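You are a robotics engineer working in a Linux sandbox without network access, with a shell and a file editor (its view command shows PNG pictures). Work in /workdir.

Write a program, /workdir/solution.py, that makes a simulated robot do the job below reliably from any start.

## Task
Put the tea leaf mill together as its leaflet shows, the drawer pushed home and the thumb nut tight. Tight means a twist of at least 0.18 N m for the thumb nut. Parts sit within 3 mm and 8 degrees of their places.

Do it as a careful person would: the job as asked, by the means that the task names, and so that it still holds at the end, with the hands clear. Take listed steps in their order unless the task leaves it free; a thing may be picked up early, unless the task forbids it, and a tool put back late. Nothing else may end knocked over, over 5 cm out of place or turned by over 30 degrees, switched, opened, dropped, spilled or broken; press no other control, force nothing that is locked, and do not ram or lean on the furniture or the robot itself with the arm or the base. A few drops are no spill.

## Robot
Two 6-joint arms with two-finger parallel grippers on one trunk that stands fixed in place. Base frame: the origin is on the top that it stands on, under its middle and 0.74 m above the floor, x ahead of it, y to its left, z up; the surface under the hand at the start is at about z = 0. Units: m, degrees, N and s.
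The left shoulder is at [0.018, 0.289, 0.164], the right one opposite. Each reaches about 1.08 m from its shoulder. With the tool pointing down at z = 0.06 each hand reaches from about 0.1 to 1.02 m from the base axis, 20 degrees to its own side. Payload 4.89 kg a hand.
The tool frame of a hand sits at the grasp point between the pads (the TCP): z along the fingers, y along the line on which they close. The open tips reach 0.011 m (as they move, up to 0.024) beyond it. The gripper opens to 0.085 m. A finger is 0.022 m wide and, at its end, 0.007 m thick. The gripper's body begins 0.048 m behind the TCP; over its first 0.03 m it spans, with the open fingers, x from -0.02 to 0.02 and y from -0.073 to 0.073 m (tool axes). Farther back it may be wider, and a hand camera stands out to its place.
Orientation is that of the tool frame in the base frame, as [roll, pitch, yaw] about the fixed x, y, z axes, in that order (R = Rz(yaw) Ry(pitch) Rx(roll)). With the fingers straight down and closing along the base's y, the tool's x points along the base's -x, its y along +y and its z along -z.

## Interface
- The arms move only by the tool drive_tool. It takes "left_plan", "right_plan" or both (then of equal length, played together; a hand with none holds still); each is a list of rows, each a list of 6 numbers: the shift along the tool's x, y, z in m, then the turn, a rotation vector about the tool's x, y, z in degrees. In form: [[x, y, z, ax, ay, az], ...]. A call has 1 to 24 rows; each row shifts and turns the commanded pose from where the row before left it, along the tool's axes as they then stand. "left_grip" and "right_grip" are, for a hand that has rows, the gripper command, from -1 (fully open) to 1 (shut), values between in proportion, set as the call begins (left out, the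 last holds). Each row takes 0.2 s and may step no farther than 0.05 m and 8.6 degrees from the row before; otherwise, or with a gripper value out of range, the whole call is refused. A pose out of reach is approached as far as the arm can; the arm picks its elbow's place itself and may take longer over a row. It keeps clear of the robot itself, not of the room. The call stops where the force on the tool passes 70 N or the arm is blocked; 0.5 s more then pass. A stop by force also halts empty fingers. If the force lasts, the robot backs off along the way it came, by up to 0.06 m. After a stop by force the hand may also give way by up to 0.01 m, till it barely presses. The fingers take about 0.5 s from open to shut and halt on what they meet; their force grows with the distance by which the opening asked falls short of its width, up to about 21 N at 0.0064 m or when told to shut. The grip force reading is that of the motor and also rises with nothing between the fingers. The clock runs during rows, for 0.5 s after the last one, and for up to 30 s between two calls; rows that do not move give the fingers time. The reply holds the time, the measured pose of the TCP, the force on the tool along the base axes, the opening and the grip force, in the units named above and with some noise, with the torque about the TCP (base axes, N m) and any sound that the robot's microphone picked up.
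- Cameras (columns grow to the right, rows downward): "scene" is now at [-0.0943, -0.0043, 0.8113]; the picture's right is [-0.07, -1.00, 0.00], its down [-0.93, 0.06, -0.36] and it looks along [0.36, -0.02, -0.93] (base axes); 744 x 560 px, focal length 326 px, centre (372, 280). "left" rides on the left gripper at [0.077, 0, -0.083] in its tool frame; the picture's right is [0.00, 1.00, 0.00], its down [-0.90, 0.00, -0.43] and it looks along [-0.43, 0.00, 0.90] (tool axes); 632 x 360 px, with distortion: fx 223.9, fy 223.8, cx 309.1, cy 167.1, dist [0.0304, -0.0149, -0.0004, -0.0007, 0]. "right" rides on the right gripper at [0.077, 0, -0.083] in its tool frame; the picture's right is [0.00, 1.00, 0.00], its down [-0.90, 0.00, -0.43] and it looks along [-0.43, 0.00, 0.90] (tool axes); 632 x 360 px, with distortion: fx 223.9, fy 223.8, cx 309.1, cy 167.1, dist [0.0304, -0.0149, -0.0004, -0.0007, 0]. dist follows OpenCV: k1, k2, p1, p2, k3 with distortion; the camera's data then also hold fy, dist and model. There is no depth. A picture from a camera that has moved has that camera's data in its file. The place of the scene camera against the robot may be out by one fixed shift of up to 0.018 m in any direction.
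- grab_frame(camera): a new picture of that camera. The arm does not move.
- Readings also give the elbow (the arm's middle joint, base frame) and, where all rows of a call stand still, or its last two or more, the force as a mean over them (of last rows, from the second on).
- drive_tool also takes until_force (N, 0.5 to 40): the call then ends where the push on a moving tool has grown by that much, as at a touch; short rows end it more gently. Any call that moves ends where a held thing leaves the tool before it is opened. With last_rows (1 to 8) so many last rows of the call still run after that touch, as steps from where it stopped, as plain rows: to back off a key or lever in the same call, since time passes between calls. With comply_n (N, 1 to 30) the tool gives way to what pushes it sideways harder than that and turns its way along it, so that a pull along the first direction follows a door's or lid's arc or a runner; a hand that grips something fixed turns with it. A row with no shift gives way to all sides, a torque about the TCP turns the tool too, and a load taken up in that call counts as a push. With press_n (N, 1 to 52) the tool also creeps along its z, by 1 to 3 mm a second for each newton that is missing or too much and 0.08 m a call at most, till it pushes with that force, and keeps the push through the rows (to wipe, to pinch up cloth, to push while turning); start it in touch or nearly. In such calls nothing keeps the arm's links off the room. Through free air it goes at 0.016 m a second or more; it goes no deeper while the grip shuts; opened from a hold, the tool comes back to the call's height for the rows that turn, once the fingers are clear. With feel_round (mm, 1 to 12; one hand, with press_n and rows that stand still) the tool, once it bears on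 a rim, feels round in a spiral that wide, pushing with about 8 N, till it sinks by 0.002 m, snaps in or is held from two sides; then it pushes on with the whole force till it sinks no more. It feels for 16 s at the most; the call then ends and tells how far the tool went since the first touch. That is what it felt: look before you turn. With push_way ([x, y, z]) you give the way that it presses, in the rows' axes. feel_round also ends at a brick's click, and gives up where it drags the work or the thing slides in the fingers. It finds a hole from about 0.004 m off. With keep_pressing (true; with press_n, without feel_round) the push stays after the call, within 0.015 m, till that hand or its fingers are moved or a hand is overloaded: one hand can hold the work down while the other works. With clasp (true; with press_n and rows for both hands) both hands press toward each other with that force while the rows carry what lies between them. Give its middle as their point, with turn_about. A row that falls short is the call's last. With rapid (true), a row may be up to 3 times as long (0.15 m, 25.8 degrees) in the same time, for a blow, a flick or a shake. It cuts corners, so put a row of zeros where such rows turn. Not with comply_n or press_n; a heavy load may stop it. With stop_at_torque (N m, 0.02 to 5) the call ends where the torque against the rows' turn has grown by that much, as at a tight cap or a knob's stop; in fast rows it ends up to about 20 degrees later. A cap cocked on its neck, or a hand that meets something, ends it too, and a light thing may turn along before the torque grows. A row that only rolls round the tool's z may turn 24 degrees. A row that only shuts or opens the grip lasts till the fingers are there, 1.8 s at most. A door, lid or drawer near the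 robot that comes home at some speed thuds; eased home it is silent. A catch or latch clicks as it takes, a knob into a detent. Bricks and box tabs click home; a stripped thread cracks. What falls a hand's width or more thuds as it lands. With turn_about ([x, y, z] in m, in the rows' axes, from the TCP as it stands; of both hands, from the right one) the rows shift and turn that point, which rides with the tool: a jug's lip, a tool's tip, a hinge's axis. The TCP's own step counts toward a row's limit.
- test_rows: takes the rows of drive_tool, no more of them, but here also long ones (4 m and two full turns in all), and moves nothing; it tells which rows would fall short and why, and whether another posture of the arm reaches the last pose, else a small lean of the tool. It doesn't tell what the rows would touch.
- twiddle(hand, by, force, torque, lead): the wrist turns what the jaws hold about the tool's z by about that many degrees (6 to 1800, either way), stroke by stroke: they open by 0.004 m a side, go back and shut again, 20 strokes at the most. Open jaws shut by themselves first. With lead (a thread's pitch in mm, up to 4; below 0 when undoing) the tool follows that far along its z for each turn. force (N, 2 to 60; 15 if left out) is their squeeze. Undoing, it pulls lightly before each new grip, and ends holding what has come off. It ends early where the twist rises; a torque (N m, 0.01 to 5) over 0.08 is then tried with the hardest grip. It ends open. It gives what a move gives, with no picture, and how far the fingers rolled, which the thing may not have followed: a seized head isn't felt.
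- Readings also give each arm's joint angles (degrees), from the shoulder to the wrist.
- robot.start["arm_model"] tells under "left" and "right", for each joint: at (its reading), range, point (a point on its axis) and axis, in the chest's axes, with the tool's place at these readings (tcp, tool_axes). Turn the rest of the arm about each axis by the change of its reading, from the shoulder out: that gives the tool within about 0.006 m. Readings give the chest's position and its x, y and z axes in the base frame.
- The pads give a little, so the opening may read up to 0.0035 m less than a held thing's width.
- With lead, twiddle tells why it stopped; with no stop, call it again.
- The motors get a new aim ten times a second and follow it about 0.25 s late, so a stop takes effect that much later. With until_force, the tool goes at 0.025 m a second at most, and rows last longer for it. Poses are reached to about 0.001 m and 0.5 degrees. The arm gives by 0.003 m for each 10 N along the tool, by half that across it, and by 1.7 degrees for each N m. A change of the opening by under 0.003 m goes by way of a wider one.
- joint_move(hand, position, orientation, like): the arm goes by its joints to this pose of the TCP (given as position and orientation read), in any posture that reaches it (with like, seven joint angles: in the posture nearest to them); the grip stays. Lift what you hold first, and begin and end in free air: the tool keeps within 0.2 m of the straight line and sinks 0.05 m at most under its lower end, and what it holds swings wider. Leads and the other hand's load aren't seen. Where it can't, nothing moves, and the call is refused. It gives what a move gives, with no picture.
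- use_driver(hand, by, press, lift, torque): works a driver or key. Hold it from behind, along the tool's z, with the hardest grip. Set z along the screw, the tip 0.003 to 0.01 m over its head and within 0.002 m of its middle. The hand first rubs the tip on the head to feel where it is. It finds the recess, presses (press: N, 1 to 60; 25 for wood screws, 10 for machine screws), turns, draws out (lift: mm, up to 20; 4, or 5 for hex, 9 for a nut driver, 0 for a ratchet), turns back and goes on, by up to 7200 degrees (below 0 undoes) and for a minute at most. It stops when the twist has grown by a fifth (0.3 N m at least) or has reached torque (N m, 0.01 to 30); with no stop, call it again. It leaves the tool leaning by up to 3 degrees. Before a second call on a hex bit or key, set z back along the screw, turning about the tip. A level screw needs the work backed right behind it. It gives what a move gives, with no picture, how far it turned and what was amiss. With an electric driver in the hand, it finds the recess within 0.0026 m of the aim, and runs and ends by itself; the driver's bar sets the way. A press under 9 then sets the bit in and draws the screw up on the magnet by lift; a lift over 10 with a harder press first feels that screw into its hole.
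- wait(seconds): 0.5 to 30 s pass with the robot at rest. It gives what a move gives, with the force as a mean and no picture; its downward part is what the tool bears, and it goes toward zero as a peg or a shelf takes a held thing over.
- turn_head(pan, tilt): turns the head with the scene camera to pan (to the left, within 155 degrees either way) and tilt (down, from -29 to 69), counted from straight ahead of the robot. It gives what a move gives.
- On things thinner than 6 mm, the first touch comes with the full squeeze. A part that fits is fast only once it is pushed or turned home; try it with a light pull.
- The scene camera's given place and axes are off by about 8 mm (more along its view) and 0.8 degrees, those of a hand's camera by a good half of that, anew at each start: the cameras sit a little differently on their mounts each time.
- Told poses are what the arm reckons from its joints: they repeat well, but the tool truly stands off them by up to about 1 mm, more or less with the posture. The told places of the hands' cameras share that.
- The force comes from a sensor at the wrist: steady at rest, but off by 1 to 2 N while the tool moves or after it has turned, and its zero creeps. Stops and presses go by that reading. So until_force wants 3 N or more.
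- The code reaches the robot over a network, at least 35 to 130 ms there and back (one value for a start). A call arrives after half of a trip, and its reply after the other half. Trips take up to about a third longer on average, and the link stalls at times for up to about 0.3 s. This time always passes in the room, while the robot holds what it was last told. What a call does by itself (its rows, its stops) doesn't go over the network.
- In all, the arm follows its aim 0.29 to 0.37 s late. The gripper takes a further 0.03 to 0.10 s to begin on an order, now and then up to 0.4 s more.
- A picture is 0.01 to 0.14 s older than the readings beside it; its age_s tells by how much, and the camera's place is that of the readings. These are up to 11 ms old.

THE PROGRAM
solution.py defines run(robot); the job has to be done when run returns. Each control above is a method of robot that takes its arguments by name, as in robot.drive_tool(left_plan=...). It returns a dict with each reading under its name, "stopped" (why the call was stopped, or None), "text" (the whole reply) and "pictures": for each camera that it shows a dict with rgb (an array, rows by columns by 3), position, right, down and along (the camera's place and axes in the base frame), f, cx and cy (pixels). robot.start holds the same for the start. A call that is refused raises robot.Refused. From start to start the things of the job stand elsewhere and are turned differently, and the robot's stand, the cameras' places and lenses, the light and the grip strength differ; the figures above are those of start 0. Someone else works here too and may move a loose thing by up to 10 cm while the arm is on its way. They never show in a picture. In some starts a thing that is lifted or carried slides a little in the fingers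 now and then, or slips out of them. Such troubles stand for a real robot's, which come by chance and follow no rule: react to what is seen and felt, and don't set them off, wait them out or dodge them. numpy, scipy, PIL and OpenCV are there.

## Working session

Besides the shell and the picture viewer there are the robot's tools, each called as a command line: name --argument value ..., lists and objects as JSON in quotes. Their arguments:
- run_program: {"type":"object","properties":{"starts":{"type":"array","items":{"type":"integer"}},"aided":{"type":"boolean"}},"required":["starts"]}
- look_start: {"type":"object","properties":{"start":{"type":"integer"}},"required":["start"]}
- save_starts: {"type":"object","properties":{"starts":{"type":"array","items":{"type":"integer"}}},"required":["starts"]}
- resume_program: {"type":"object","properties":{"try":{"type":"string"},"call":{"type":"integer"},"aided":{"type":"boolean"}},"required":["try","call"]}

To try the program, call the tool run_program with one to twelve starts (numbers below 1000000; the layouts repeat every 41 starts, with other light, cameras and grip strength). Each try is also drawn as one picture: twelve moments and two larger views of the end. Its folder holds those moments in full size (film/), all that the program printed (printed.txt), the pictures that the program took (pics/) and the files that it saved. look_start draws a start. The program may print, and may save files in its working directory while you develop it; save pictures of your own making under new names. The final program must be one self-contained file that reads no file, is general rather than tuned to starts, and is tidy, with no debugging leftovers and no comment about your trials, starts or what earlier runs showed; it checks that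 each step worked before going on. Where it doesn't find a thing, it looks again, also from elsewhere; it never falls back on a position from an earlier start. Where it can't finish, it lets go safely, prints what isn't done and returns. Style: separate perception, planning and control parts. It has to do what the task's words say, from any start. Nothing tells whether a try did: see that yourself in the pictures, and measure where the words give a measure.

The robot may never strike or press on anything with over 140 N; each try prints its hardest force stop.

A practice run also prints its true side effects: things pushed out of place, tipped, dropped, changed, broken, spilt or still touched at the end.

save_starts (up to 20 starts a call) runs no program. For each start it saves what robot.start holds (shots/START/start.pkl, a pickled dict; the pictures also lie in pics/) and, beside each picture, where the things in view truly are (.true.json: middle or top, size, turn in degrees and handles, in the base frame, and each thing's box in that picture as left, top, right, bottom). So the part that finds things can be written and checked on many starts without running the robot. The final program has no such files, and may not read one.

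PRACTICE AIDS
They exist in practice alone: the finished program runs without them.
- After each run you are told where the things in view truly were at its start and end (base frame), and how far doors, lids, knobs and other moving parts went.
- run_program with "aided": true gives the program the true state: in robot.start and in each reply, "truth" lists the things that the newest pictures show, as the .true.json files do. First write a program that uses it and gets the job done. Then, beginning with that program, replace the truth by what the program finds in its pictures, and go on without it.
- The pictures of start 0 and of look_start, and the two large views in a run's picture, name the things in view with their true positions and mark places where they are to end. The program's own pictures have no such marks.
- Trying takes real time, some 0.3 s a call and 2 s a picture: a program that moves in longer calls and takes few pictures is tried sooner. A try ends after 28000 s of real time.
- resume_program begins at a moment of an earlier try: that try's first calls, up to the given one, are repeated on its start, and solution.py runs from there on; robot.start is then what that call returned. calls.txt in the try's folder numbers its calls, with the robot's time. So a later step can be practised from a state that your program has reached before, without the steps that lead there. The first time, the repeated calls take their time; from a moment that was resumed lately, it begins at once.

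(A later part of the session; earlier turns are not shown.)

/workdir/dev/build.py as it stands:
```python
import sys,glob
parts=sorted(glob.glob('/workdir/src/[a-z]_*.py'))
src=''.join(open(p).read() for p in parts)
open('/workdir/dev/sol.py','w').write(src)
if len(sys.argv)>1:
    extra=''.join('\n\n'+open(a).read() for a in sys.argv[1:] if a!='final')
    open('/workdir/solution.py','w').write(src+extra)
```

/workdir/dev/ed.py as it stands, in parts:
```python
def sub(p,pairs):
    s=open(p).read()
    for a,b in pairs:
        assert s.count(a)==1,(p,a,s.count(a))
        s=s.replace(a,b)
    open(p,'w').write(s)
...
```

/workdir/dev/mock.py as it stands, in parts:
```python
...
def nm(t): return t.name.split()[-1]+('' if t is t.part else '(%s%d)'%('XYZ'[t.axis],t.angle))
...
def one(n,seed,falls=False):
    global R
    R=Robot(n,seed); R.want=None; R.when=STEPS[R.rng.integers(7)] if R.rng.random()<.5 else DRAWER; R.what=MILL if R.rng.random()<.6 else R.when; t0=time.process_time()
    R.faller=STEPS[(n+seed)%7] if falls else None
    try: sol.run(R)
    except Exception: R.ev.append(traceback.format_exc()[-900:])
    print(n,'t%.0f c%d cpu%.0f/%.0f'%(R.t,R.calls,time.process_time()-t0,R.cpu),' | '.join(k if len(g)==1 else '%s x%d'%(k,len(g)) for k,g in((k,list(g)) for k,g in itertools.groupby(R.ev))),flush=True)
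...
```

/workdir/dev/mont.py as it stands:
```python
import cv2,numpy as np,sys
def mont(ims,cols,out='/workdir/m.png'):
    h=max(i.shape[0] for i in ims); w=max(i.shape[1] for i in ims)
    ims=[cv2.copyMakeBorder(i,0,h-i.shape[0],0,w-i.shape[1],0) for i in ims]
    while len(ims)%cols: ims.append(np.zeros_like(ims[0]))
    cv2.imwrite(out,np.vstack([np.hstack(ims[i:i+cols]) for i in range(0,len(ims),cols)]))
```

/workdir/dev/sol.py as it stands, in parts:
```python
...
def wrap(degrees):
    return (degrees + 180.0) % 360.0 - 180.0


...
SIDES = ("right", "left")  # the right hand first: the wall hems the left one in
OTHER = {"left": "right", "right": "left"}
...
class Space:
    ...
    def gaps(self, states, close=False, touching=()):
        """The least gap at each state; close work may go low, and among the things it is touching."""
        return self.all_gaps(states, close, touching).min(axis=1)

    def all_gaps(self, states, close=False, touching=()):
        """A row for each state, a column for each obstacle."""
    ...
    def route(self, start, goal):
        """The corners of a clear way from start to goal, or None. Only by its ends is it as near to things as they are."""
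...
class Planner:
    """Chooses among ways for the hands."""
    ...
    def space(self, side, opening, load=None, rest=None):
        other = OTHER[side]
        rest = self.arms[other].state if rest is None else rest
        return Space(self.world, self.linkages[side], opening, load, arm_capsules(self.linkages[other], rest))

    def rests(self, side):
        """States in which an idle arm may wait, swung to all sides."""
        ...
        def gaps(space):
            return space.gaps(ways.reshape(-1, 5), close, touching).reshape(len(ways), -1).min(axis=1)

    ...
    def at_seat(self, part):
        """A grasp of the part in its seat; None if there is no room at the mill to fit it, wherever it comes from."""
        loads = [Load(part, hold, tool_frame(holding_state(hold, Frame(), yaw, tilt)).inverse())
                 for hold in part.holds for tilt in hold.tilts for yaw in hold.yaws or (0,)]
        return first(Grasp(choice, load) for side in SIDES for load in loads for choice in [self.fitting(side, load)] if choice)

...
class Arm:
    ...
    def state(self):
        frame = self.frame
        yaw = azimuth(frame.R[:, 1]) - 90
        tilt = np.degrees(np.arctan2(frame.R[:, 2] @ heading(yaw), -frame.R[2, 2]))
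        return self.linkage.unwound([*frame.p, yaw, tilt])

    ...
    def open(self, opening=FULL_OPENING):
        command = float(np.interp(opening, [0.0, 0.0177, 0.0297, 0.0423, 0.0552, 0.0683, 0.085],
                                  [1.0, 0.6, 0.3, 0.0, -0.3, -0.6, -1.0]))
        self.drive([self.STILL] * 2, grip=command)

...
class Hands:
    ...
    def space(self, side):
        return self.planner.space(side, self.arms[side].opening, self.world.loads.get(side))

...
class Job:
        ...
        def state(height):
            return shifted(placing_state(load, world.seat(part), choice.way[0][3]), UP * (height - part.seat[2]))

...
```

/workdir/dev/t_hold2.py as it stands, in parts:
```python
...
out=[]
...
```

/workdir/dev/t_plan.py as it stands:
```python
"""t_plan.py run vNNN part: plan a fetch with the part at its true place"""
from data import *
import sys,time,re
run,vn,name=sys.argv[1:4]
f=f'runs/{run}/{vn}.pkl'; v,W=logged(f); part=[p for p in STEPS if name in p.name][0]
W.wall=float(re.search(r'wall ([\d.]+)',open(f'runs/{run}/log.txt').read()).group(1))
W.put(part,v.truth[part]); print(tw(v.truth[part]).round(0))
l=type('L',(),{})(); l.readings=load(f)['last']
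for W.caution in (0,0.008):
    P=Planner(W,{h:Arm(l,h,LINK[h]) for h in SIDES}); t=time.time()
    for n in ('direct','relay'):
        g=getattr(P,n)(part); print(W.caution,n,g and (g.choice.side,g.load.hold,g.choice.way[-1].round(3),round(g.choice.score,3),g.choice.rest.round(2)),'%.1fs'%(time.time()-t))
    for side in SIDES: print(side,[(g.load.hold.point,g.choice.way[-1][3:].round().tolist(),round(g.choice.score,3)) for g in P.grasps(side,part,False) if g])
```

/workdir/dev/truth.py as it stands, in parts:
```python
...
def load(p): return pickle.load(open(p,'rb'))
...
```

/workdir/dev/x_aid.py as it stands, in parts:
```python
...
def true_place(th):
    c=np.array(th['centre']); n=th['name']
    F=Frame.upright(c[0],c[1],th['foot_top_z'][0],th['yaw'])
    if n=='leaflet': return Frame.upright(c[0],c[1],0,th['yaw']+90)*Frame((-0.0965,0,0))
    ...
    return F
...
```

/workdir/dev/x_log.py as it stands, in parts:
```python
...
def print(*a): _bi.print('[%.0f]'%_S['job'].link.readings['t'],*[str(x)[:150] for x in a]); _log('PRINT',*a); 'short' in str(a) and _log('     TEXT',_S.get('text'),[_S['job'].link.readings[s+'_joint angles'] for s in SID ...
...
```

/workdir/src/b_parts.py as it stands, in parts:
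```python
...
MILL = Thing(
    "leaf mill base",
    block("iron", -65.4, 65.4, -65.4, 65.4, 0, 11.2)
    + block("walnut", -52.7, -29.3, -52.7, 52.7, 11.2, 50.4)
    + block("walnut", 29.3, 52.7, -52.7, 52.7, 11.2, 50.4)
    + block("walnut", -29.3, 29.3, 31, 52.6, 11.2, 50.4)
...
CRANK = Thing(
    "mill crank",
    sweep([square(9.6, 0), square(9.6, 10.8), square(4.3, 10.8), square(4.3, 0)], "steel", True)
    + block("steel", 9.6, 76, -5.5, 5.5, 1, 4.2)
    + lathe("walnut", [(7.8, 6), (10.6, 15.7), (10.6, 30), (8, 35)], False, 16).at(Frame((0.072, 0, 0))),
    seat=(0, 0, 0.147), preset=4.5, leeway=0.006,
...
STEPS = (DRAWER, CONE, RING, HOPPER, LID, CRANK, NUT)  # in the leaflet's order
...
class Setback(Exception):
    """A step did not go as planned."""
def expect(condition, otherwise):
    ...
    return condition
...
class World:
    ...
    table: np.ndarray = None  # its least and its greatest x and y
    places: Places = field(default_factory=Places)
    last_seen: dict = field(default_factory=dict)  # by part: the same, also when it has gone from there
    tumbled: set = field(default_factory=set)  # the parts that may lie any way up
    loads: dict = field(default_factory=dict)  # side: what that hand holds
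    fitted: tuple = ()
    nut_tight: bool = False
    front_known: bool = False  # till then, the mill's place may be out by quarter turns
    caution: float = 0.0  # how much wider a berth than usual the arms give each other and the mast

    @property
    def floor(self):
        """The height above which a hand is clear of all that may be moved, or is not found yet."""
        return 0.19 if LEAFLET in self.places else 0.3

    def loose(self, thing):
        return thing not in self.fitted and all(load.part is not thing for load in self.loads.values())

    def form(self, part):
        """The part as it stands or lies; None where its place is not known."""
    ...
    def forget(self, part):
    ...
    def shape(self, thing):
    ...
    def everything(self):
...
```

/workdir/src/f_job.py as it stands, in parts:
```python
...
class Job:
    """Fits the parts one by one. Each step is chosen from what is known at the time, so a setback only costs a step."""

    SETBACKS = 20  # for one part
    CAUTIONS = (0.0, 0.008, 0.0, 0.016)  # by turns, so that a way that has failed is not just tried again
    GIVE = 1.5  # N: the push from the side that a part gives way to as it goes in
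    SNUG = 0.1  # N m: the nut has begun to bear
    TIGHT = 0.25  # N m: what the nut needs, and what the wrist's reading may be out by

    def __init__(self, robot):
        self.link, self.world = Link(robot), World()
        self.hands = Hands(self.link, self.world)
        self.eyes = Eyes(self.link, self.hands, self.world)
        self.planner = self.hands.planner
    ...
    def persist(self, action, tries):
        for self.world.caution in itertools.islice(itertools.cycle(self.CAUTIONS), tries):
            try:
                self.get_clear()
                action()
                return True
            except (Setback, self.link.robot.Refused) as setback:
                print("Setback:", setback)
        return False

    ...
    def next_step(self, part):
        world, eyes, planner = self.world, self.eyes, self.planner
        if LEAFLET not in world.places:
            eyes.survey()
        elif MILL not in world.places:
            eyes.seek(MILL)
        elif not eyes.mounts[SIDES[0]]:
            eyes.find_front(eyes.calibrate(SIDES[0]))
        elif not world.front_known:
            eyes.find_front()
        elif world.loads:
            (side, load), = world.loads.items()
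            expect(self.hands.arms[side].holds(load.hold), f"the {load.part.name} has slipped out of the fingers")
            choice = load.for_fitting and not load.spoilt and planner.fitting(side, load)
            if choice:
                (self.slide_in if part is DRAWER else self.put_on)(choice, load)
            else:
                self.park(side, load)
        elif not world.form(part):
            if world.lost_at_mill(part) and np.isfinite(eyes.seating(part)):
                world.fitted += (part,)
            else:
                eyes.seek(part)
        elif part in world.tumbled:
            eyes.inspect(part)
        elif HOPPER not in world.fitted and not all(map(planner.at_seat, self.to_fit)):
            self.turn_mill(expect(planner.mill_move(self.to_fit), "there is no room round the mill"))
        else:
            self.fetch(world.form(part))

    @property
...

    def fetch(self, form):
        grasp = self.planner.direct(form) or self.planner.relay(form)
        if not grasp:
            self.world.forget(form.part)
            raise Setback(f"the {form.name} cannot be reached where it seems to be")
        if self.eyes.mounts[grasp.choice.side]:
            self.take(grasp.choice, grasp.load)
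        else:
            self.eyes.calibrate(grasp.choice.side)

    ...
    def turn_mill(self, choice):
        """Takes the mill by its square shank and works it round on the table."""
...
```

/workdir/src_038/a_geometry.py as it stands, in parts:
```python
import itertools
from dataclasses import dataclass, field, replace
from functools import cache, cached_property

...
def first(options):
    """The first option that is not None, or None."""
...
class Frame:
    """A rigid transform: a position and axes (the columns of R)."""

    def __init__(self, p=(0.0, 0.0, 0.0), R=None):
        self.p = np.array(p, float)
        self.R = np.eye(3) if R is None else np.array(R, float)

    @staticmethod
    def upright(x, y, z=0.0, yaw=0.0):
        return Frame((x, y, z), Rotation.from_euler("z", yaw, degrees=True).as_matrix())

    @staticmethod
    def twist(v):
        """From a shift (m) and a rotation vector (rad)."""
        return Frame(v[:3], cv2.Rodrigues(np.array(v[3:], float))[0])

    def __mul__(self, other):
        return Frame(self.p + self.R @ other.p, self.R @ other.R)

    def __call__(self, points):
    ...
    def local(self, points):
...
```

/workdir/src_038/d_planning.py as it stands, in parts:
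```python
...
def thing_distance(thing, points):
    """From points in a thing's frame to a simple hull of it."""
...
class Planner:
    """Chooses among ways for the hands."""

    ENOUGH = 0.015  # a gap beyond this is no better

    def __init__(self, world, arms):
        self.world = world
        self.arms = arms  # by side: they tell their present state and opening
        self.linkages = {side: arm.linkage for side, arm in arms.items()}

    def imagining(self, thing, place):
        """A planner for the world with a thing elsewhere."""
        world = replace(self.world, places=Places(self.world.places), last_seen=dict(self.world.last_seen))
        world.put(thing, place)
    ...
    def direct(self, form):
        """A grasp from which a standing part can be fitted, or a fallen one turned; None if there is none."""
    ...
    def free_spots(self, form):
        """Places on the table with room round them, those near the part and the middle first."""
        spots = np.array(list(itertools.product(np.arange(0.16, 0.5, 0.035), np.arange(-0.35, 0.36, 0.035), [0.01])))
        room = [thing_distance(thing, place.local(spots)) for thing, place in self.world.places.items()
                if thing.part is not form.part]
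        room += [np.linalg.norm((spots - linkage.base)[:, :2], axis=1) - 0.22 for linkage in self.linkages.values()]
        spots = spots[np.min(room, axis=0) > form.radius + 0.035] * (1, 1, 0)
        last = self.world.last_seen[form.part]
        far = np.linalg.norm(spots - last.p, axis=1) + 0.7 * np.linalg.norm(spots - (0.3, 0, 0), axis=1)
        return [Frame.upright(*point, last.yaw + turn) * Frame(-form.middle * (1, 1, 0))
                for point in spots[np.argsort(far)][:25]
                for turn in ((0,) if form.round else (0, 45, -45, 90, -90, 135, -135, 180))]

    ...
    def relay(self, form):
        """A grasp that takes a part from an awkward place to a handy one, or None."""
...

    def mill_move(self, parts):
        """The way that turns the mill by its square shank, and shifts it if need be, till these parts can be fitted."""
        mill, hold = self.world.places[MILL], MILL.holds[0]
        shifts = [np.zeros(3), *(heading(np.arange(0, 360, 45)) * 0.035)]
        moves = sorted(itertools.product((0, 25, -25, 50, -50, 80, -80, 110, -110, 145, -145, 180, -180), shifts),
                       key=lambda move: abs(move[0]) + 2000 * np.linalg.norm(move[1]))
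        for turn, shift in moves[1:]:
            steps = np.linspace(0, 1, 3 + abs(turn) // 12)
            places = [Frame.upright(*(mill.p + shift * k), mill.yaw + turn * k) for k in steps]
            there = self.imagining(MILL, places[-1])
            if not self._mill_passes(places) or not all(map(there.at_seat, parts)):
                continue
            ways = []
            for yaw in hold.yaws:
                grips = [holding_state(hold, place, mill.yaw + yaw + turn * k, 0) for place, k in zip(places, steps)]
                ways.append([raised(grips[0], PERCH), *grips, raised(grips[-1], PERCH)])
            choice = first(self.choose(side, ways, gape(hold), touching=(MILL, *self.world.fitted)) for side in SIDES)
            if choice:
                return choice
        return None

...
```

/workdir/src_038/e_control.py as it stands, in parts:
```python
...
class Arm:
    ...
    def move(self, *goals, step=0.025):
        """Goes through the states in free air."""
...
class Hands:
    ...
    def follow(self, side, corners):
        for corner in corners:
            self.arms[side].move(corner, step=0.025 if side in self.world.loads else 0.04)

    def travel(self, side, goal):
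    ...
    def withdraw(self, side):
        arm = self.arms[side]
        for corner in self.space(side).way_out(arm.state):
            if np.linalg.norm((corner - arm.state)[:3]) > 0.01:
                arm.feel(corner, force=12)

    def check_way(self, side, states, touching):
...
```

```bash
cd /workdir && export OMP_NUM_THREADS=1; cat > dev/m_dbg3.py <<'E'
from mock import *
import mock
def show(self):
    W=self.world; print('wall',W.wall,{nm(t):(p.p[:2]*1e3).round(0).tolist()+[round(p.yaw)] for t,p in W.places.items()},[(h,a.state.round(3)) for h,a in self.arms.items()])
mv=Planner.moves
def moves(self,c):
    r=mv(self,c)
    if r is None:
        show(self); print(c.side,'way0',c.way[0],'rest',c.rest); o=OTHER[c.side]
        for h in SIDES: print(h,'rests',self.rests(h))
        W=self.world
        names=['slack','wall','mast','other','base','shoulder','upper','bulge','fore','table','links']+[t.name for t in W.everything()]
        for h in SIDES:
            sp=self.space(h,self.arms[h].opening,W.loads.get(h)); print(h,'now',{n:round(g*1e3) for n,g in zip(names,sp.all_gaps(self.arms[h].state)[0]) if g<.01})
            print(h,'to rests',[bool(sp.route(self.arms[h].state,r_)) for r_ in self.rests(h)],'gaps',(sp.gaps(self.rests(h))*1e3).round())
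        sys.exit()
    return r
Planner.moves=moves
mm=Planner.mill_move
def mill_move(self,parts):
    r=mm(self,parts)
    if r is None:
        show(self); print([(p.name,bool(self.at_seat(p))) for p in parts]); pickle.dump(({t.name:(p.p,p.R) for t,p in self.world.places.items()},self.world.wall,{h:a.state for h,a in self.arms.items()}),open('/tmp/w.pkl','wb')); sys.exit()
    return r
Planner.mill_move=mill_move
one(int(sys.argv[2]),int(sys.argv[1].rstrip('f')),sys.argv[1][-1]=='f')
E
(python3 dev/m_dbg3.py 3f 16 > /tmp/a.txt 2>&1 &); python3 dev/m_dbg3.py 3f 14; sleep 5; cat /tmp/a.txt
```

```text
wall 0.52 {'leaflet': [395.0, 69.0, 6], 'hopper': [400.0, -400.0, 0], 'lid': [389.0, -270.0, 90], 'crank': [222.0, -242.0, 179], 'base': [268.0, -38.0, 39], 'nut': [55.0, -191.0, -97], 'ring': [285.0, 292.0, 145]} [('right', array([  0.222,   0.248,   0.225,  15.   , -32.   ])), ('left', array([  0.53 ,  -0.006,   0.45 , -30.   ,  -0.   ]))]
right way0 [  0.274  -0.041   0.228 -30.    -32.   ] rest [  0.53   -0.006   0.45  -30.     -0.   ]
right rests [[   0.68    -0.286    0.45    -0.       0.   ]
 [   0.693   -0.451    0.45   -15.       0.   ]
 [   0.664   -0.614    0.45   -30.       0.   ]
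 [   0.593   -0.764    0.45   -45.       0.   ]
 [   0.384   -0.799    0.5    -65.       0.   ]
 [   0.194   -0.76     0.45   -90.       0.   ]
 [  -0.025   -0.776    0.45  -125.       0.   ]
 [   0.53     0.006    0.45    30.       0.   ]
 [   0.254    0.184    0.45    60.       0.   ]]
left rests [[  0.68    0.286   0.45    0.      0.   ]
 [  0.53   -0.006   0.45  -30.      0.   ]
 [  0.254  -0.184   0.45  -60.      0.   ]]
right now {'table': 5}
right to rests [False, False, False, False, False, False, False, False, False] gaps [  42.   42.   42.   42.   42.   42.   42. -110.  -16.]
left now {}
left to rests [False, True, False] gaps [-43.  18. -77.]
wall 0.555 {'leaflet': [507.0, -99.0, 6], 'cone': [310.0, 201.0, 96], 'hopper': [270.0, -347.0, -70], 'base': [290.0, -188.0, 46], 'drawer': [334.0, 10.0, 8], 'lid': [358.0, -268.0, -174], 'ring': [218.0, 10.0, -3], 'crank': [290.0, 132.0, -23], 'nut': [266.0, -81.0, -57]} [('right', array([  0.336,  -0.005,   0.225,  98.   , -32.   ])), ('left', array([0.68 , 0.286, 0.45 , 0.   , 0.   ]))]
[('powder drawer', False), ('burr cone', True), ('burr ring', True), ('copper hopper', True), ('hopper lid', True), ('mill crank', True), ('thumb nut', True)]
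```

```bash
cd /workdir && export OMP_NUM_THREADS=1; python3 - <<'E'
import sys; sys.path.insert(0,'dev')
from ed import *
sub('src/b_parts.py',[("""    caution: float = 0.0  # how much wider a berth than usual the arms give each other and the mast
""","""    trails: dict = field(default_factory=lambda: defaultdict(list))  # by linkage: the states that its ways went by
    setbacks: int = 0  # with the part in hand

    @property
    def caution(self):
        \"\"\"How much wider a berth the arms give each other and the mast: by turns, so that no way is just tried again.\"\"\"
        return (0.0, 0.008, 0.0, 0.016)[self.setbacks % 4]
""")])
sub('src/a_geometry.py',[("import itertools\n","import itertools\nfrom collections import defaultdict\n")])
sub('src/d_planning.py',[('''    @staticmethod
    def _stops(start, goal):
        """Some lots of states that a way might go by."""
        random = np.random.default_rng(0)
''','''    def _stops(self, start, goal):
        """Some lots of states that a way might go by."""
        random = np.random.default_rng(self.world.setbacks)
        yield np.array([start, *self.world.trails[self.linkage][-12:]])
'''),
('''    def mill_move(self, parts):''','''    def clearing(self, thing):
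        """A grasp that takes a part away from beside a thing that is hemmed in, or None."""
        places = self.world.places
        gaps = {other: thing_distance(thing, places[thing].local(place(other.shape.vertices))).min()
                for other, place in places.items() if other.part in {*STEPS} - {thing.part, *self.world.tumbled}}
        return first(self.relay(other) for other in sorted(gaps, key=gaps.get) if gaps[other] < self.ELBOW_ROOM)

    def mill_move(self, parts):'''),
("form.radius + 0.035]","form.radius + self.ELBOW_ROOM]"),
("    ENOUGH = 0.015  # a gap beyond this is no better\n","    ENOUGH = 0.015  # a gap beyond this is no better\n    ELBOW_ROOM = 0.035  # round a thing on the table\n")])
sub('src/e_control.py',[("""        for corner in corners:
            self.arms[side].move(corner, step=0.025 if side in self.world.loads else 0.04)
""","""        arm = self.arms[side]
        for corner in corners:
            self.world.trails[arm.linkage].append(arm.state)
            arm.move(corner, step=0.025 if side in self.world.loads else 0.04)
""")])
sub('src/f_job.py',[("""    CAUTIONS = (0.0, 0.008, 0.0, 0.016)  # by turns, so that a way that has failed is not just tried again
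""",""),
("for self.world.caution in itertools.islice(itertools.cycle(self.CAUTIONS), tries):","for self.world.setbacks in range(tries):"),
("""            self.turn_mill(expect(planner.mill_move(self.to_fit), "there is no room round the mill"))
        else:
            self.fetch(world.form(part))
""","""            choice = planner.mill_move(self.to_fit)
            if choice:
                self.turn_mill(choice)
            else:
                self.fetch(expect(planner.clearing(MILL), "there is no room round the mill"))
        else:
            self.fetch(self.grasp_for(world.form(part)))
"""),
("""    def fetch(self, form):
        grasp = self.planner.direct(form) or self.planner.relay(form)
        if not grasp:
            self.world.forget(form.part)
            raise Setback(f"the {form.name} cannot be reached where it seems to be")
        if self""","""    def grasp_for(self, form):
        \"\"\"The grasp that gets the work on with a loose part; where there is none, the part is to be looked for anew.\"\"\"
        grasp = self.planner.direct(form) or self.planner.relay(form) or self.planner.clearing(form)
        if not grasp:
            self.world.forget(form.part)
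        return expect(grasp, f"the {form.name} cannot be reached where it seems to be")

    def fetch(self, grasp):
        if self""")])
E
sed -i 's/for W.caution in (0,0.008)/for W.setbacks in (0,1)/' dev/t_plan.py
python3 dev/build.py; (timeout 570 python3 dev/mock.py 3f 16 > /tmp/a.txt 2>&1 &) ; time timeout 570 python3 dev/mock.py 3f 14; sleep 30; cat /tmp/a.txt
```

```text
14 t539 c193 cpu13/1 made-up copper hopper | turn r -25 | shove drawer | drawer:r relay t0 | !the powder drawer has moved | drawer:r relay t0 | cone:r rest-30 | FALL hopper(X90) | !left the tool | seek hopper | hopper:r relay t35 rest-30 | crank:l low | nut:l
16 t570 c203 cpu36/23 turn r -50 | shove base | drawer:r relay t-32 | lid:r relay t0 | turn r -180 | FALL crank(Y-162) | !left the tool | seek crank | crank(Y-62):r relay t43
real	0m13.708s
user	0m13.272s
sys	0m0.286s
```

```bash
cd /workdir && export OMP_NUM_THREADS=1; python3 dev/build.py dev/x_log.py && cp -r src src_039 && cp dev/sol.py /tmp/sol_039.py && (nohup sh -c 'for s in 4f 5f 6; do nice -n 19 python3 dev/mock.py $s even; nice -n 19 python3 dev/mock.py $s odd; done' > /tmp/mock.txt 2>&1 &)
```

```text
(no output)
```

run_program --starts '[22,25,1,3,4,5,7,9,10,11,14,72]' --aided true

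```text
start 22: the program ran to its end; ended at 774 s after 399 calls; force stops 0; side effects: none; picture: runs/039_start22/film.png
truly, at the start (base frame, m): leaf mill base middle [0.249, -0.004, 0.085], turned 95.0 degrees; powder drawer middle [0.132, 0.203, 0.017], turned -51.0 degrees; burr cone middle [0.328, 0.317, 0.013], turned 11.0 degrees; burr ring middle [0.122, 0.053, 0.01], turned 123.0 degrees; copper hopper middle [0.295, 0.141, 0.025], turned 0.0 degrees; hopper lid middle [0.382, 0.012, 0.011], turned 17.0 degrees; mill crank middle [0.423, -0.144, 0.018], turned 111.0 degrees; thumb nut middle [0.036, -0.103, 0.008], turned 11.0 degrees; leaflet middle [0.602, -0.01, 0.133], turned -89.0 degrees
truly, at the end (base frame, m): leaf mill base middle [0.206, -0.073, 0.085], turned 93.0 degrees; powder drawer middle [0.227, -0.072, 0.031], turned 94.0 degrees; burr cone middle [0.206, -0.073, 0.088], turned 9.0 degrees; burr ring middle [0.206, -0.073, 0.085], turned 123.0 degrees; copper hopper middle [0.206, -0.073, 0.106], turned -7.0 degrees; hopper lid middle [0.206, -0.073, 0.136], turned 22.0 degrees; mill crank middle [0.205, -0.037, 0.165], turned 92.0 degrees; thumb nut middle [0.206, -0.073, 0.166], turned 35.0 degrees; leaflet middle [0.602, -0.01, 0.133], turned -89.0 degrees
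[30] Setback: the mill has moved
[183] Setback: stopped in row 7 (right hand): the held thing left the tool; the commanded pose is now the measured one
[774] end; calls 399 pictures 79 real 1549 s cpu 97 s

start 25: the program ran to its end; ended at 641 s after 327 calls; force stops 0; side effects: none; picture: runs/039_start25/film.png
truly, at the start (base frame, m): leaf mill base middle [0.279, -0.124, 0.085], turned 3.0 degrees; powder drawer middle [0.115, 0.198, 0.017], turned -40.0 degrees; burr cone middle [0.465, 0.269, 0.013], turned -141.0 degrees; burr ring middle [0.316, 0.011, 0.01], turned -112.0 degrees; copper hopper middle [0.406, -0.057, 0.025], turned 154.0 degrees; hopper lid middle [0.086, -0.255, 0.011], turned 152.0 degrees; mill crank middle [0.357, 0.146, 0.018], turned 114.0 degrees; thumb nut middle [0.241, -0.24, 0.008], turned -84.0 degrees; leaflet middle [0.566, -0.096, 0.133], turned -92.0 degrees
truly, at the end (base frame, m): leaf mill base middle [0.279, -0.125, 0.085], turned -75.0 degrees; powder drawer middle [0.259, -0.129, 0.031], turned -75.0 degrees; burr cone middle [0.28, -0.124, 0.088], turned -136.0 degrees; burr ring middle [0.279, -0.124, 0.085], turned -110.0 degrees; copper hopper middle [0.279, -0.124, 0.106], turned 156.0 degrees; hopper lid middle [0.28, -0.124, 0.136], turned 157.0 degrees; mill crank middle [0.288, -0.16, 0.165], turned -77.0 degrees; thumb nut middle [0.279, -0.125, 0.166], turned -7.0 degrees; leaflet middle [0.566, -0.096, 0.133], turned -92.0 degrees
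[640] end; calls 327 pictures 67 real 1347 s cpu 97 s

start 1: the program ran to its end; ended at 726 s after 369 calls; force stops 0; side effects: none; picture: runs/039_start1/film.png
truly, at the start (base frame, m): leaf mill base middle [0.21, -0.137, 0.085], turned 157.0 degrees; powder drawer middle [0.294, 0.113, 0.017], turned 0.0 degrees; burr cone middle [0.423, 0.268, 0.013], turned -176.0 degrees; burr ring middle [0.136, 0.129, 0.01], turned -88.0 degrees; copper hopper middle [0.421, 0.04, 0.025], turned 25.0 degrees; hopper lid middle [0.136, 0.041, 0.011], turned 12.0 degrees; mill crank middle [0.341, -0.308, 0.018], turned -9.0 degrees; thumb nut middle [0.26, -0.308, 0.008], turned -76.0 degrees; leaflet middle [0.582, -0.043, 0.133], turned -93.0 degrees
truly, at the end (base frame, m): leaf mill base middle [0.201, -0.196, 0.085], turned 159.0 degrees; powder drawer middle [0.209, -0.177, 0.031], turned 159.0 degrees; copper hopper middle [0.202, -0.195, 0.106], turned 25.0 degrees; hopper lid middle [0.202, -0.196, 0.136], turned 10.0 degrees; mill crank middle [0.168, -0.181, 0.165], turned 156.0 degrees; thumb nut middle [0.201, -0.196, 0.166], turned 162.0 degrees; leaflet middle [0.582, -0.043, 0.133], turned -93.0 degrees
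[29] Setback: the mill has moved
[58] Setback: the powder drawer has moved
[726] end; calls 369 pictures 61 real 1684 s cpu 88 s

start 3: the program ran to its end; ended at 754 s after 382 calls; force stops 0; side effects: none; picture: runs/039_start3/film.png
truly, at the start (base frame, m): leaf mill base middle [0.19, -0.073, 0.085], turned 59.0 degrees; powder drawer middle [0.399, 0.438, 0.017], turned 155.0 degrees; burr cone middle [0.283, 0.251, 0.013], turned -82.0 degrees; burr ring middle [0.226, 0.11, 0.01], turned 146.0 degrees; copper hopper middle [0.193, -0.319, 0.025], turned 121.0 degrees; hopper lid middle [0.369, -0.176, 0.011], turned 146.0 degrees; mill crank middle [0.398, 0.009, 0.018], turned 105.0 degrees; thumb nut middle [0.238, -0.223, 0.008], turned -75.0 degrees; leaflet middle [0.573, 0.085, 0.133], turned -87.0 degrees
truly, at the end (base frame, m): leaf mill base middle [0.268, -0.041, 0.085], turned 163.0 degrees; powder drawer middle [0.275, -0.022, 0.031], turned 163.0 degrees; burr ring middle [0.268, -0.042, 0.085], turned 145.0 degrees; copper hopper middle [0.268, -0.041, 0.106], turned 120.0 degrees; hopper lid middle [0.269, -0.041, 0.136], turned 144.0 degrees; mill crank middle [0.234, -0.03, 0.165], turned 161.0 degrees; thumb nut middle [0.268, -0.041, 0.166], turned 168.0 degrees; leaflet middle [0.573, 0.085, 0.133], turned -87.0 degrees
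[754] end; calls 382 pictures 72 real 1529 s cpu 85 s

start 4: the program ran to its end; ended at 628 s after 333 calls; force stops 0; side effects: none; picture: runs/039_start4/film.png
truly, at the start (base frame, m): leaf mill base middle [0.391, 0.026, 0.085], turned -10.0 degrees; powder drawer middle [0.194, 0.134, 0.017], turned 95.0 degrees; burr cone middle [0.17, 0.343, 0.013], turned -9.0 degrees; burr ring middle [0.386, 0.159, 0.01], turned 65.0 degrees; copper hopper middle [0.284, -0.227, 0.025], turned -60.0 degrees; hopper lid middle [0.096, -0.139, 0.011], turned -23.0 degrees; mill crank middle [0.093, -0.291, 0.018], turned 42.0 degrees; thumb nut middle [0.445, -0.196, 0.008], turned 8.0 degrees; leaflet middle [0.622, -0.069, 0.133], turned -89.0 degrees
truly, at the end (base frame, m): leaf mill base middle [0.391, 0.026, 0.085], turned -12.0 degrees; powder drawer middle [0.388, 0.006, 0.031], turned -12.0 degrees; burr cone middle [0.391, 0.026, 0.088], turned -13.0 degrees; burr ring middle [0.391, 0.026, 0.085], turned 108.0 degrees; copper hopper middle [0.391, 0.025, 0.106], turned -62.0 degrees; hopper lid middle [0.391, 0.026, 0.136], turned -26.0 degrees; mill crank middle [0.427, 0.018, 0.165], turned -14.0 degrees; thumb nut middle [0.391, 0.026, 0.166], turned 66.0 degrees; leaflet middle [0.622, -0.069, 0.133], turned -89.0 degrees
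[74] Setback: the powder drawer has moved
[628] end; calls 333 pictures 62 real 1315 s cpu 71 s

start 5: the program ran to its end; ended at 511 s after 266 calls; force stops 0; side effects: none; picture: runs/039_start5/film.png
truly, at the start (base frame, m): leaf mill base middle [0.196, -0.114, 0.085], turned 175.0 degrees; powder drawer middle [0.177, 0.114, 0.017], turned 158.0 degrees; burr cone middle [0.406, 0.049, 0.013], turned 16.0 degrees; burr ring middle [0.275, 0.161, 0.01], turned -137.0 degrees; copper hopper middle [0.365, -0.109, 0.025], turned -82.0 degrees; hopper lid middle [0.224, -0.278, 0.011], turned 127.0 degrees; mill crank middle [0.326, 0.035, 0.018], turned 90.0 degrees; thumb nut middle [0.345, -0.307, 0.008], turned 119.0 degrees; leaflet middle [0.559, -0.001, 0.133], turned -92.0 degrees
truly, at the end (base frame, m): leaf mill base middle [0.196, -0.115, 0.085], turned 172.0 degrees; powder drawer middle [0.198, -0.095, 0.031], turned 172.0 degrees; burr cone middle [0.196, -0.115, 0.088], turned 44.0 degrees; burr ring middle [0.196, -0.115, 0.085], turned -119.0 degrees; copper hopper middle [0.196, -0.115, 0.106], turned -81.0 degrees; hopper lid middle [0.196, -0.115, 0.136], turned 127.0 degrees; mill crank middle [0.16, -0.109, 0.165], turned 169.0 degrees; thumb nut middle [0.196, -0.115, 0.166], turned -14.0 degrees; leaflet middle [0.559, -0.001, 0.133], turned -92.0 degrees
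[511] end; calls 266 pictures 55 real 1067 s cpu 70 s

start 7: the program ran to its end; ended at 632 s after 338 calls; force stops 0; side effects: none; picture: runs/039_start7/film.png
truly, at the start (base frame, m): leaf mill base middle [0.209, -0.039, 0.085], turned -127.0 degrees; powder drawer middle [0.336, 0.141, 0.017], turned 107.0 degrees; burr cone middle [0.202, 0.172, 0.013], turned 176.0 degrees; burr ring middle [0.222, 0.283, 0.01], turned -52.0 degrees; copper hopper middle [0.077, -0.224, 0.025], turned -71.0 degrees; mill crank middle [0.329, -0.226, 0.018], turned -178.0 degrees; leaflet middle [0.552, -0.085, 0.133], turned -86.0 degrees
truly, at the end (base frame, m): leaf mill base middle [0.21, -0.04, 0.085], turned -177.0 degrees; powder drawer middle [0.209, -0.02, 0.031], turned -177.0 degrees; burr cone middle [0.21, -0.041, 0.088], turned 180.0 degrees; burr ring middle [0.21, -0.041, 0.085], turned -55.0 degrees; copper hopper middle [0.21, -0.041, 0.106], turned -71.0 degrees; hopper lid middle [0.21, -0.04, 0.136], turned -157.0 degrees; mill crank middle [0.174, -0.042, 0.165], turned -178.0 degrees; thumb nut middle [0.21, -0.04, 0.166], turned 93.0 degrees; leaflet middle [0.552, -0.085, 0.133], turned -86.0 degrees
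[415] Setback: stopped in row 10 (right hand): the held thing left the tool; the commanded pose is now the measured one
[632] end; calls 338 pictures 66 real 1202 s cpu 64 s

start 9: the program ran to its end; ended at 1282 s after 648 calls; force stops 0; side effects: none; picture: runs/039_start9/film.png
truly, at the start (base frame, m): leaf mill base middle [0.203, 0.137, 0.085], turned -84.0 degrees; powder drawer middle [0.265, 0.416, 0.017], turned 93.0 degrees; burr cone middle [0.146, 0.249, 0.013], turned -94.0 degrees; burr ring middle [0.363, 0.268, 0.01], turned -114.0 degrees; copper hopper middle [0.211, -0.227, 0.025], turned -93.0 degrees; hopper lid middle [0.374, -0.188, 0.011], turned -37.0 degrees; mill crank middle [0.165, 0.019, 0.018], turned 24.0 degrees; thumb nut middle [0.127, -0.319, 0.008], turned -122.0 degrees; leaflet middle [0.558, 0.225, 0.133], turned -90.0 degrees
truly, at the end (base frame, m): leaf mill base middle [0.205, 0.138, 0.085], turned -114.0 degrees; powder drawer middle [0.186, 0.147, 0.031], turned -114.0 degrees; burr cone middle [0.205, 0.138, 0.088], turned -60.0 degrees; burr ring middle [0.205, 0.139, 0.085], turned -113.0 degrees; copper hopper middle [0.205, 0.139, 0.106], turned -94.0 degrees; hopper lid middle [0.205, 0.139, 0.136], turned -41.0 degrees; mill crank middle [0.189, 0.105, 0.165], turned -116.0 degrees; thumb nut middle [0.205, 0.138, 0.166], turned -99.0 degrees; leaflet middle [0.558, 0.225, 0.133], turned -90.0 degrees
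[361] Setback: stopped in row 11 (right hand): the held thing left the tool; the commanded pose is now the measured one
[483] Setback: stopped in row 11 (right hand): the held thing left the tool; the commanded pose is now the measured one
[685] Setback: stopped in row 9 (right hand): the held thing left the tool; the commanded pose is now the measured one
[853] Setback: stopped in row 11 (right hand): the held thing left the tool; the commanded pose is now the measured one
[1282] end; calls 648 pictures 142 real 2392 s cpu 169 s

start 10: the program ran to its end; ended at 645 s after 350 calls; force stops 0; side effects: none; picture: runs/039_start10/film.png
truly, at the start (base frame, m): leaf mill base middle [0.182, -0.042, 0.085], turned 11.0 degrees; powder drawer middle [0.152, -0.219, 0.017], turned -24.0 degrees; burr cone middle [0.333, 0.057, 0.013], turned -30.0 degrees; burr ring middle [0.244, 0.169, 0.01], turned 135.0 degrees; copper hopper middle [0.298, -0.363, 0.025], turned -132.0 degrees; hopper lid middle [0.162, -0.361, 0.011], turned 1.0 degrees; mill crank middle [0.024, -0.282, 0.018], turned -13.0 degrees; thumb nut middle [0.359, -0.105, 0.008], turned -96.0 degrees; leaflet middle [0.574, 0.016, 0.133], turned -81.0 degrees
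truly, at the end (base frame, m): leaf mill base middle [0.18, -0.045, 0.085], turned 33.0 degrees; powder drawer middle [0.191, -0.062, 0.031], turned 33.0 degrees; copper hopper middle [0.18, -0.045, 0.106], turned -133.0 degrees; hopper lid middle [0.18, -0.045, 0.136], turned -13.0 degrees; mill crank middle [0.211, -0.027, 0.165], turned 30.0 degrees; thumb nut middle [0.18, -0.045, 0.166], turned 93.0 degrees; leaflet middle [0.574, 0.016, 0.133], turned -81.0 degrees
[644] end; calls 350 pictures 71 real 1265 s cpu 80 s

start 11: the program ran to its end; ended at 588 s after 323 calls; force stops 0; side effects: none; picture: runs/039_start11/film.png
truly, at the start (base frame, m): leaf mill base middle [0.364, -0.031, 0.085], turned 152.0 degrees; powder drawer middle [0.245, 0.135, 0.017], turned 104.0 degrees; burr cone middle [0.104, 0.151, 0.013], turned 87.0 degrees; burr ring middle [0.309, 0.376, 0.01], turned -168.0 degrees; copper hopper middle [0.12, -0.005, 0.025], turned -174.0 degrees; hopper lid middle [0.262, -0.189, 0.011], turned -74.0 degrees; mill crank middle [0.256, -0.27, 0.018], turned 5.0 degrees; thumb nut middle [0.23, -0.063, 0.008], turned 81.0 degrees; leaflet middle [0.597, -0.028, 0.133], turned -91.0 degrees
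truly, at the end (base frame, m): leaf mill base middle [0.365, -0.031, 0.085], turned 151.0 degrees; powder drawer middle [0.375, -0.013, 0.031], turned 152.0 degrees; copper hopper middle [0.365, -0.031, 0.106], turned -175.0 degrees; hopper lid middle [0.365, -0.031, 0.136], turned -74.0 degrees; mill crank middle [0.334, -0.013, 0.165], turned 148.0 degrees; thumb nut middle [0.365, -0.031, 0.166], turned -132.0 degrees; leaflet middle [0.597, -0.028, 0.133], turned -91.0 degrees
[62] Setback: the powder drawer has moved
[588] end; calls 323 pictures 65 real 1236 s cpu 70 s

start 14: the program ran to its end; ended at 768 s after 404 calls; force stops 0; side effects: none; picture: runs/039_start14/film.png
truly, at the start (base frame, m): leaf mill base middle [0.268, -0.038, 0.085], turned 64.0 degrees; powder drawer middle [0.158, 0.16, 0.017], turned -100.0 degrees; burr cone middle [0.18, 0.237, 0.013], turned -137.0 degrees; burr ring middle [0.285, 0.292, 0.01], turned 145.0 degrees; hopper lid middle [0.389, -0.27, 0.011], turned 90.0 degrees; mill crank middle [0.186, -0.241, 0.018], turned 179.0 degrees; thumb nut middle [0.055, -0.191, 0.008], turned -97.0 degrees; leaflet middle [0.491, 0.079, 0.133], turned -84.0 degrees
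truly, at the end (base frame, m): leaf mill base middle [0.27, -0.038, 0.085], turned 39.0 degrees; powder drawer middle [0.283, -0.053, 0.031], turned 40.0 degrees; copper hopper middle [0.269, -0.038, 0.106], turned 76.0 degrees; hopper lid middle [0.27, -0.037, 0.136], turned 90.0 degrees; mill crank middle [0.299, -0.016, 0.165], turned 37.0 degrees; thumb nut middle [0.27, -0.038, 0.166], turned -13.0 degrees; leaflet middle [0.491, 0.079, 0.133], turned -84.0 degrees
[126] Setback: the powder drawer is not where it was
[768] end; calls 404 pictures 73 real 1650 s cpu 81 s

start 72: the program ran to its end; ended at 592 s after 325 calls; force stops 0; side effects: none; picture: runs/039_start72/film.png
truly, at the start (base frame, m): leaf mill base middle [0.416, -0.124, 0.085], turned 86.0 degrees; powder drawer middle [0.238, 0.278, 0.017], turned 81.0 degrees; burr cone middle [0.242, 0.106, 0.013], turned 42.0 degrees; copper hopper middle [0.24, -0.094, 0.025], turned 151.0 degrees; hopper lid middle [0.238, -0.206, 0.011], turned -41.0 degrees; mill crank middle [0.143, -0.01, 0.018], turned 71.0 degrees; thumb nut middle [0.099, -0.211, 0.008], turned -152.0 degrees; leaflet middle [0.618, 0.109, 0.133], turned -91.0 degrees
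truly, at the end (base frame, m): leaf mill base middle [0.393, -0.101, 0.085], turned 61.0 degrees; powder drawer middle [0.411, -0.111, 0.031], turned 61.0 degrees; copper hopper middle [0.392, -0.1, 0.106], turned 149.0 degrees; hopper lid middle [0.393, -0.101, 0.136], turned -43.0 degrees; mill crank middle [0.412, -0.07, 0.165], turned 58.0 degrees; thumb nut middle [0.393, -0.101, 0.166], turned -154.0 degrees; leaflet middle [0.618, 0.109, 0.133], turned -91.0 degrees
[592] end; calls 325 pictures 65 real 1218 s cpu 85 s
```

```bash
cd /workdir && export OMP_NUM_THREADS=1; cat > dev/ends.py <<'E'
from data import *
import sys,re
for r in sys.argv[1:]:
    fs=sorted(glob.glob(r+'/v*.pkl')); K=load(fs[-1])['known']; L=open(r+'/log.txt').read()
    m=true_place(K[MILL.name]); out=[]
    for p in STEPS:
        s=re.findall(r'seat: %s out (\S+) true (\[.*?\]) tilt (\d+)'%p.name,L)
        t=eval(s[-1][1]) if s else None
        out.append('%s %s'%(p.name.split()[-1],t and '%.1f/%.1f'%(np.hypot(*t[:2]),t[2])+('' if p.round else '/y%.0f'%t[5])))
    c=K[CRANK.name]; e=m.local(c['centre'])*1000
    tw_=re.findall(r'twiddle.*?M (\[.*?\]).*\n     TEXT (.*)',L)
    print(r[5:],' '.join(out),'| crank end',e.round(1),'y%.0f'%wrap(c['yaw']-m.yaw),'tilt',c['tilt'],'|',len(tw_),'torque asked' in tw_[-1][1] if tw_ else None)
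E
python3 dev/ends.py runs/039_* runs/038_start3? runs/038_start0 runs/038_start26; grep -A1 twiddle runs/039_start5/log.txt | cut -c1-700; cat /tmp/mock.txt | grep -c . ; grep "Not done\|Trace" /tmp/mock.txt
```

```text
039_start1 drawer 0.7/0.0/y0 cone 0.0/0.0 ring 1.0/0.0 hopper 1.4/0.0 lid 1.0/0.0 crank 0.9/-9.0/y0 nut 0.0/1.0 | crank end [ 36.2  -2.2 165. ] y-3 tilt 0 | 15 True
039_start10 drawer 0.3/0.0/y0 cone 0.0/0.0 ring 1.4/0.0 hopper 0.0/0.0 lid 0.0/0.0 crank 2.2/-9.0/y0 nut 0.0/1.0 | crank end [ 35.8  -1.8 165. ] y-3 tilt 0 | 1 True
039_start11 drawer 0.2/0.0/y1 cone 0.0/0.0 ring 0.0/0.0 hopper 1.0/0.0 lid 0.0/0.0 crank 1.8/-9.0/y0 nut 0.0/1.0 | crank end [ 35.8  -0.7 165. ] y-3 tilt 0 | 1 True
039_start14 drawer 0.9/0.0/y1 cone 1.0/0.0 ring 1.0/0.0 hopper 1.4/0.0 lid 0.0/0.0 crank 1.1/-9.0/y0 nut 0.0/1.0 | crank end [ 36.4  -1.2 165. ] y-2 tilt 0 | 13 True
039_start22 drawer 0.6/0.0/y1 cone 1.0/0.0 ring 1.0/0.0 hopper 0.0/0.0 lid 1.0/0.0 crank 1.6/-9.0/y0 nut 0.0/1.0 | crank end [ 36.   -0.9 165. ] y-1 tilt 0 | 11 True
039_start25 drawer 1.3/0.0/y0 cone 1.0/0.0 ring 0.0/0.0 hopper 1.0/0.0 lid 1.0/0.0 crank 1.3/-9.0/y1 nut 0.0/1.0 | crank end [ 36.1  -0.4 165. ] y-2 tilt 0 | 1 True
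039_start3 drawer 1.1/0.0/y0 cone 0.0/-0.0 ring 1.0/-0.0 hopper 1.4/-0.0 lid 1.0/-0.0 crank 1.9/-9.0/y0 nut 0.0/1.0 | crank end [ 35.7  -0.6 165. ] y-2 tilt 0 | 9 True
039_start4 drawer 1.2/0.0/y0 cone 0.0/0.0 ring 0.0/0.0 hopper 1.0/0.0 lid 0.0/0.0 crank 1.1/-9.0/y0 nut 0.0/1.0 | crank end [ 36.9  -0.3 165. ] y-2 tilt 0 | 9 True
039_start5 drawer 0.9/0.0/y0 cone 0.0/-0.0 ring 0.0/0.0 hopper 1.4/0.0 lid 0.0/0.0 crank 1.4/-9.0/y-1 nut 0.0/1.0 | crank end [ 36.5  -0.9 165. ] y-3 tilt 0 | 1 True
039_start7 drawer 0.5/0.0/y0 cone 1.0/0.0 ring 0.0/0.0 hopper 1.0/0.0 lid 1.0/0.0 crank 1.6/-9.0/y0 nut 0.0/1.0 | crank end [ 36.1   0.1 165. ] y-1 tilt 0 | 1 True
039_start72 drawer 0.1/0.0/y0 cone 0.0/0.0 ring 0.0/0.0 hopper 1.0/0.0 lid 0.0/0.0 crank 1.1/-9.0/y0 nut 0.0/1.0 | crank end [ 36.3  -1.6 165. ] y-3 tilt 0 | 1 True
039_start9 drawer 0.7/0.0/y0 cone 0.9/0.0 ring 0.0/0.0 hopper 0.0/0.0 lid 0.9/0.0 crank 1.5/-8.0/y0 nut 0.0/1.0 | crank end [ 36.7  -1.2 165. ] y-2 tilt 0 | 2 True
038_start30 drawer 0.5/0.0/y0 cone 0.0/0.0 ring 0.0/0.0 hopper 1.4/0.0 lid 1.4/0.0 crank 1.5/-9.0/y0 nut 0.0/1.0 | crank end [ 36.  -2. 165.] y-3 tilt 0 | 1 True
038_start31 drawer 0.6/0.0/y0 cone 1.0/0.0 ring 0.0/0.0 hopper 1.0/0.0 lid 1.0/0.0 crank 2.1/-9.0/y-1 nut 0.0/1.0 | crank end [ 35.8  -1.3 165. ] y-3 tilt 0 | 1 True
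038_start32 drawer 1.1/0.0/y0 cone 1.4/0.0 ring 1.0/0.0 hopper 1.0/0.0 lid 0.0/0.0 crank 1.6/-9.0/y0 nut 0.0/1.0 | crank end [ 36.   -1.5 165. ] y-3 tilt 0 | 10 True
038_start33 drawer 0.0/0.0/y0 cone 0.0/0.0 ring 0.0/0.0 hopper 1.4/0.0 lid 0.0/0.0 crank 0.3/-9.0/y0 nut 0.0/1.0 | crank end [ 36.  -2. 165.] y-3 tilt 0 | 13 True
038_start35 drawer 0.4/0.0/y0 cone 0.0/0.0 ring 1.0/0.0 hopper 1.4/0.0 lid 1.0/0.0 crank 1.5/-8.0/y0 nut 0.0/1.0 | crank end [ 35.9  -0.1 165. ] y-1 tilt 0 | 7 True
038_start36 drawer 0.3/0.0/y0 cone 0.0/0.0 ring 1.0/0.0 hopper 1.4/0.0 lid 1.0/0.0 crank 1.6/-9.0/y0 nut 0.0/1.0 | crank end [ 35.2  -0.3 165. ] y-1 tilt 0 | 1 True
038_start37 drawer 0.4/0.0/y0 cone 0.0/0.0 ring 1.0/0.0 hopper 1.0/0.0 lid 0.0/0.0 crank 2.0/-8.0/y0 nut 0.0/1.0 | crank end [ 35.8  -1.3 165. ] y-2 tilt 0 | 1 True
038_start39 drawer 0.8/0.0/y0 cone 0.0/0.0 ring 0.0/0.0 hopper 1.0/0.0 lid 0.0/0.0 crank 2.1/-9.0/y0 nut 0.0/1.0 | crank end [ 35.8  -1.3 165. ] y-3 tilt 0 | 14 True
038_start0 drawer 1.2/0.0/y0 cone 0.0/0.0 ring 1.4/0.0 hopper 1.0/0.0 lid 0.0/0.0 crank 2.0/-9.0/y-1 nut 0.0/1.0 | crank end [ 36.6  -1.9 165. ] y-4 tilt 0 | 1 True
038_start26 drawer 0.3/0.0/y0 cone 1.0/0.0 ring 1.0/0.0 hopper 1.4/0.0 lid 0.0/0.0 crank 2.3/-9.0/y0 nut 0.0/1.0 | crank end [ 35.9  -1.3 165. ] y-3 tilt 0 | 6 True
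  #255 t496.9 twiddle r 0 rows {'by': 90, 'force': 15, 'torque': 0.25, 'lead': 1.25} [195.5, -115.2, 187.5, 91.1, -0.0] F [-1.5, -0.1, 0.5] M [0.0, -0.17, 0.0] o 0.0424 the twist at the wrist rose to the torque asked for {'fingers rolled': 39.0, 'strokes': 2}
     TEXT t: 496.9 | fingers rolled: 39.0 | strokes: 2 | stopped: the twist at the wrist rose to the torque asked for
120
36 t352 c138 cpu9/1 cone:r low rest-30 | crank:r relay t0 rest-29 | nut:r relay t-50 rest-29 | FALL nut(X90) | !left the tool | seek nut | !the thumb nut cannot be reached where it seems to be | seek nut | !the thumb nut cannot be reached where it seems to be | seek nut | !the thumb nut cannot be reached where it seems to be | seek nut | !the thumb nut cannot be reached where it seems to be | !Not done: thumb nut
```

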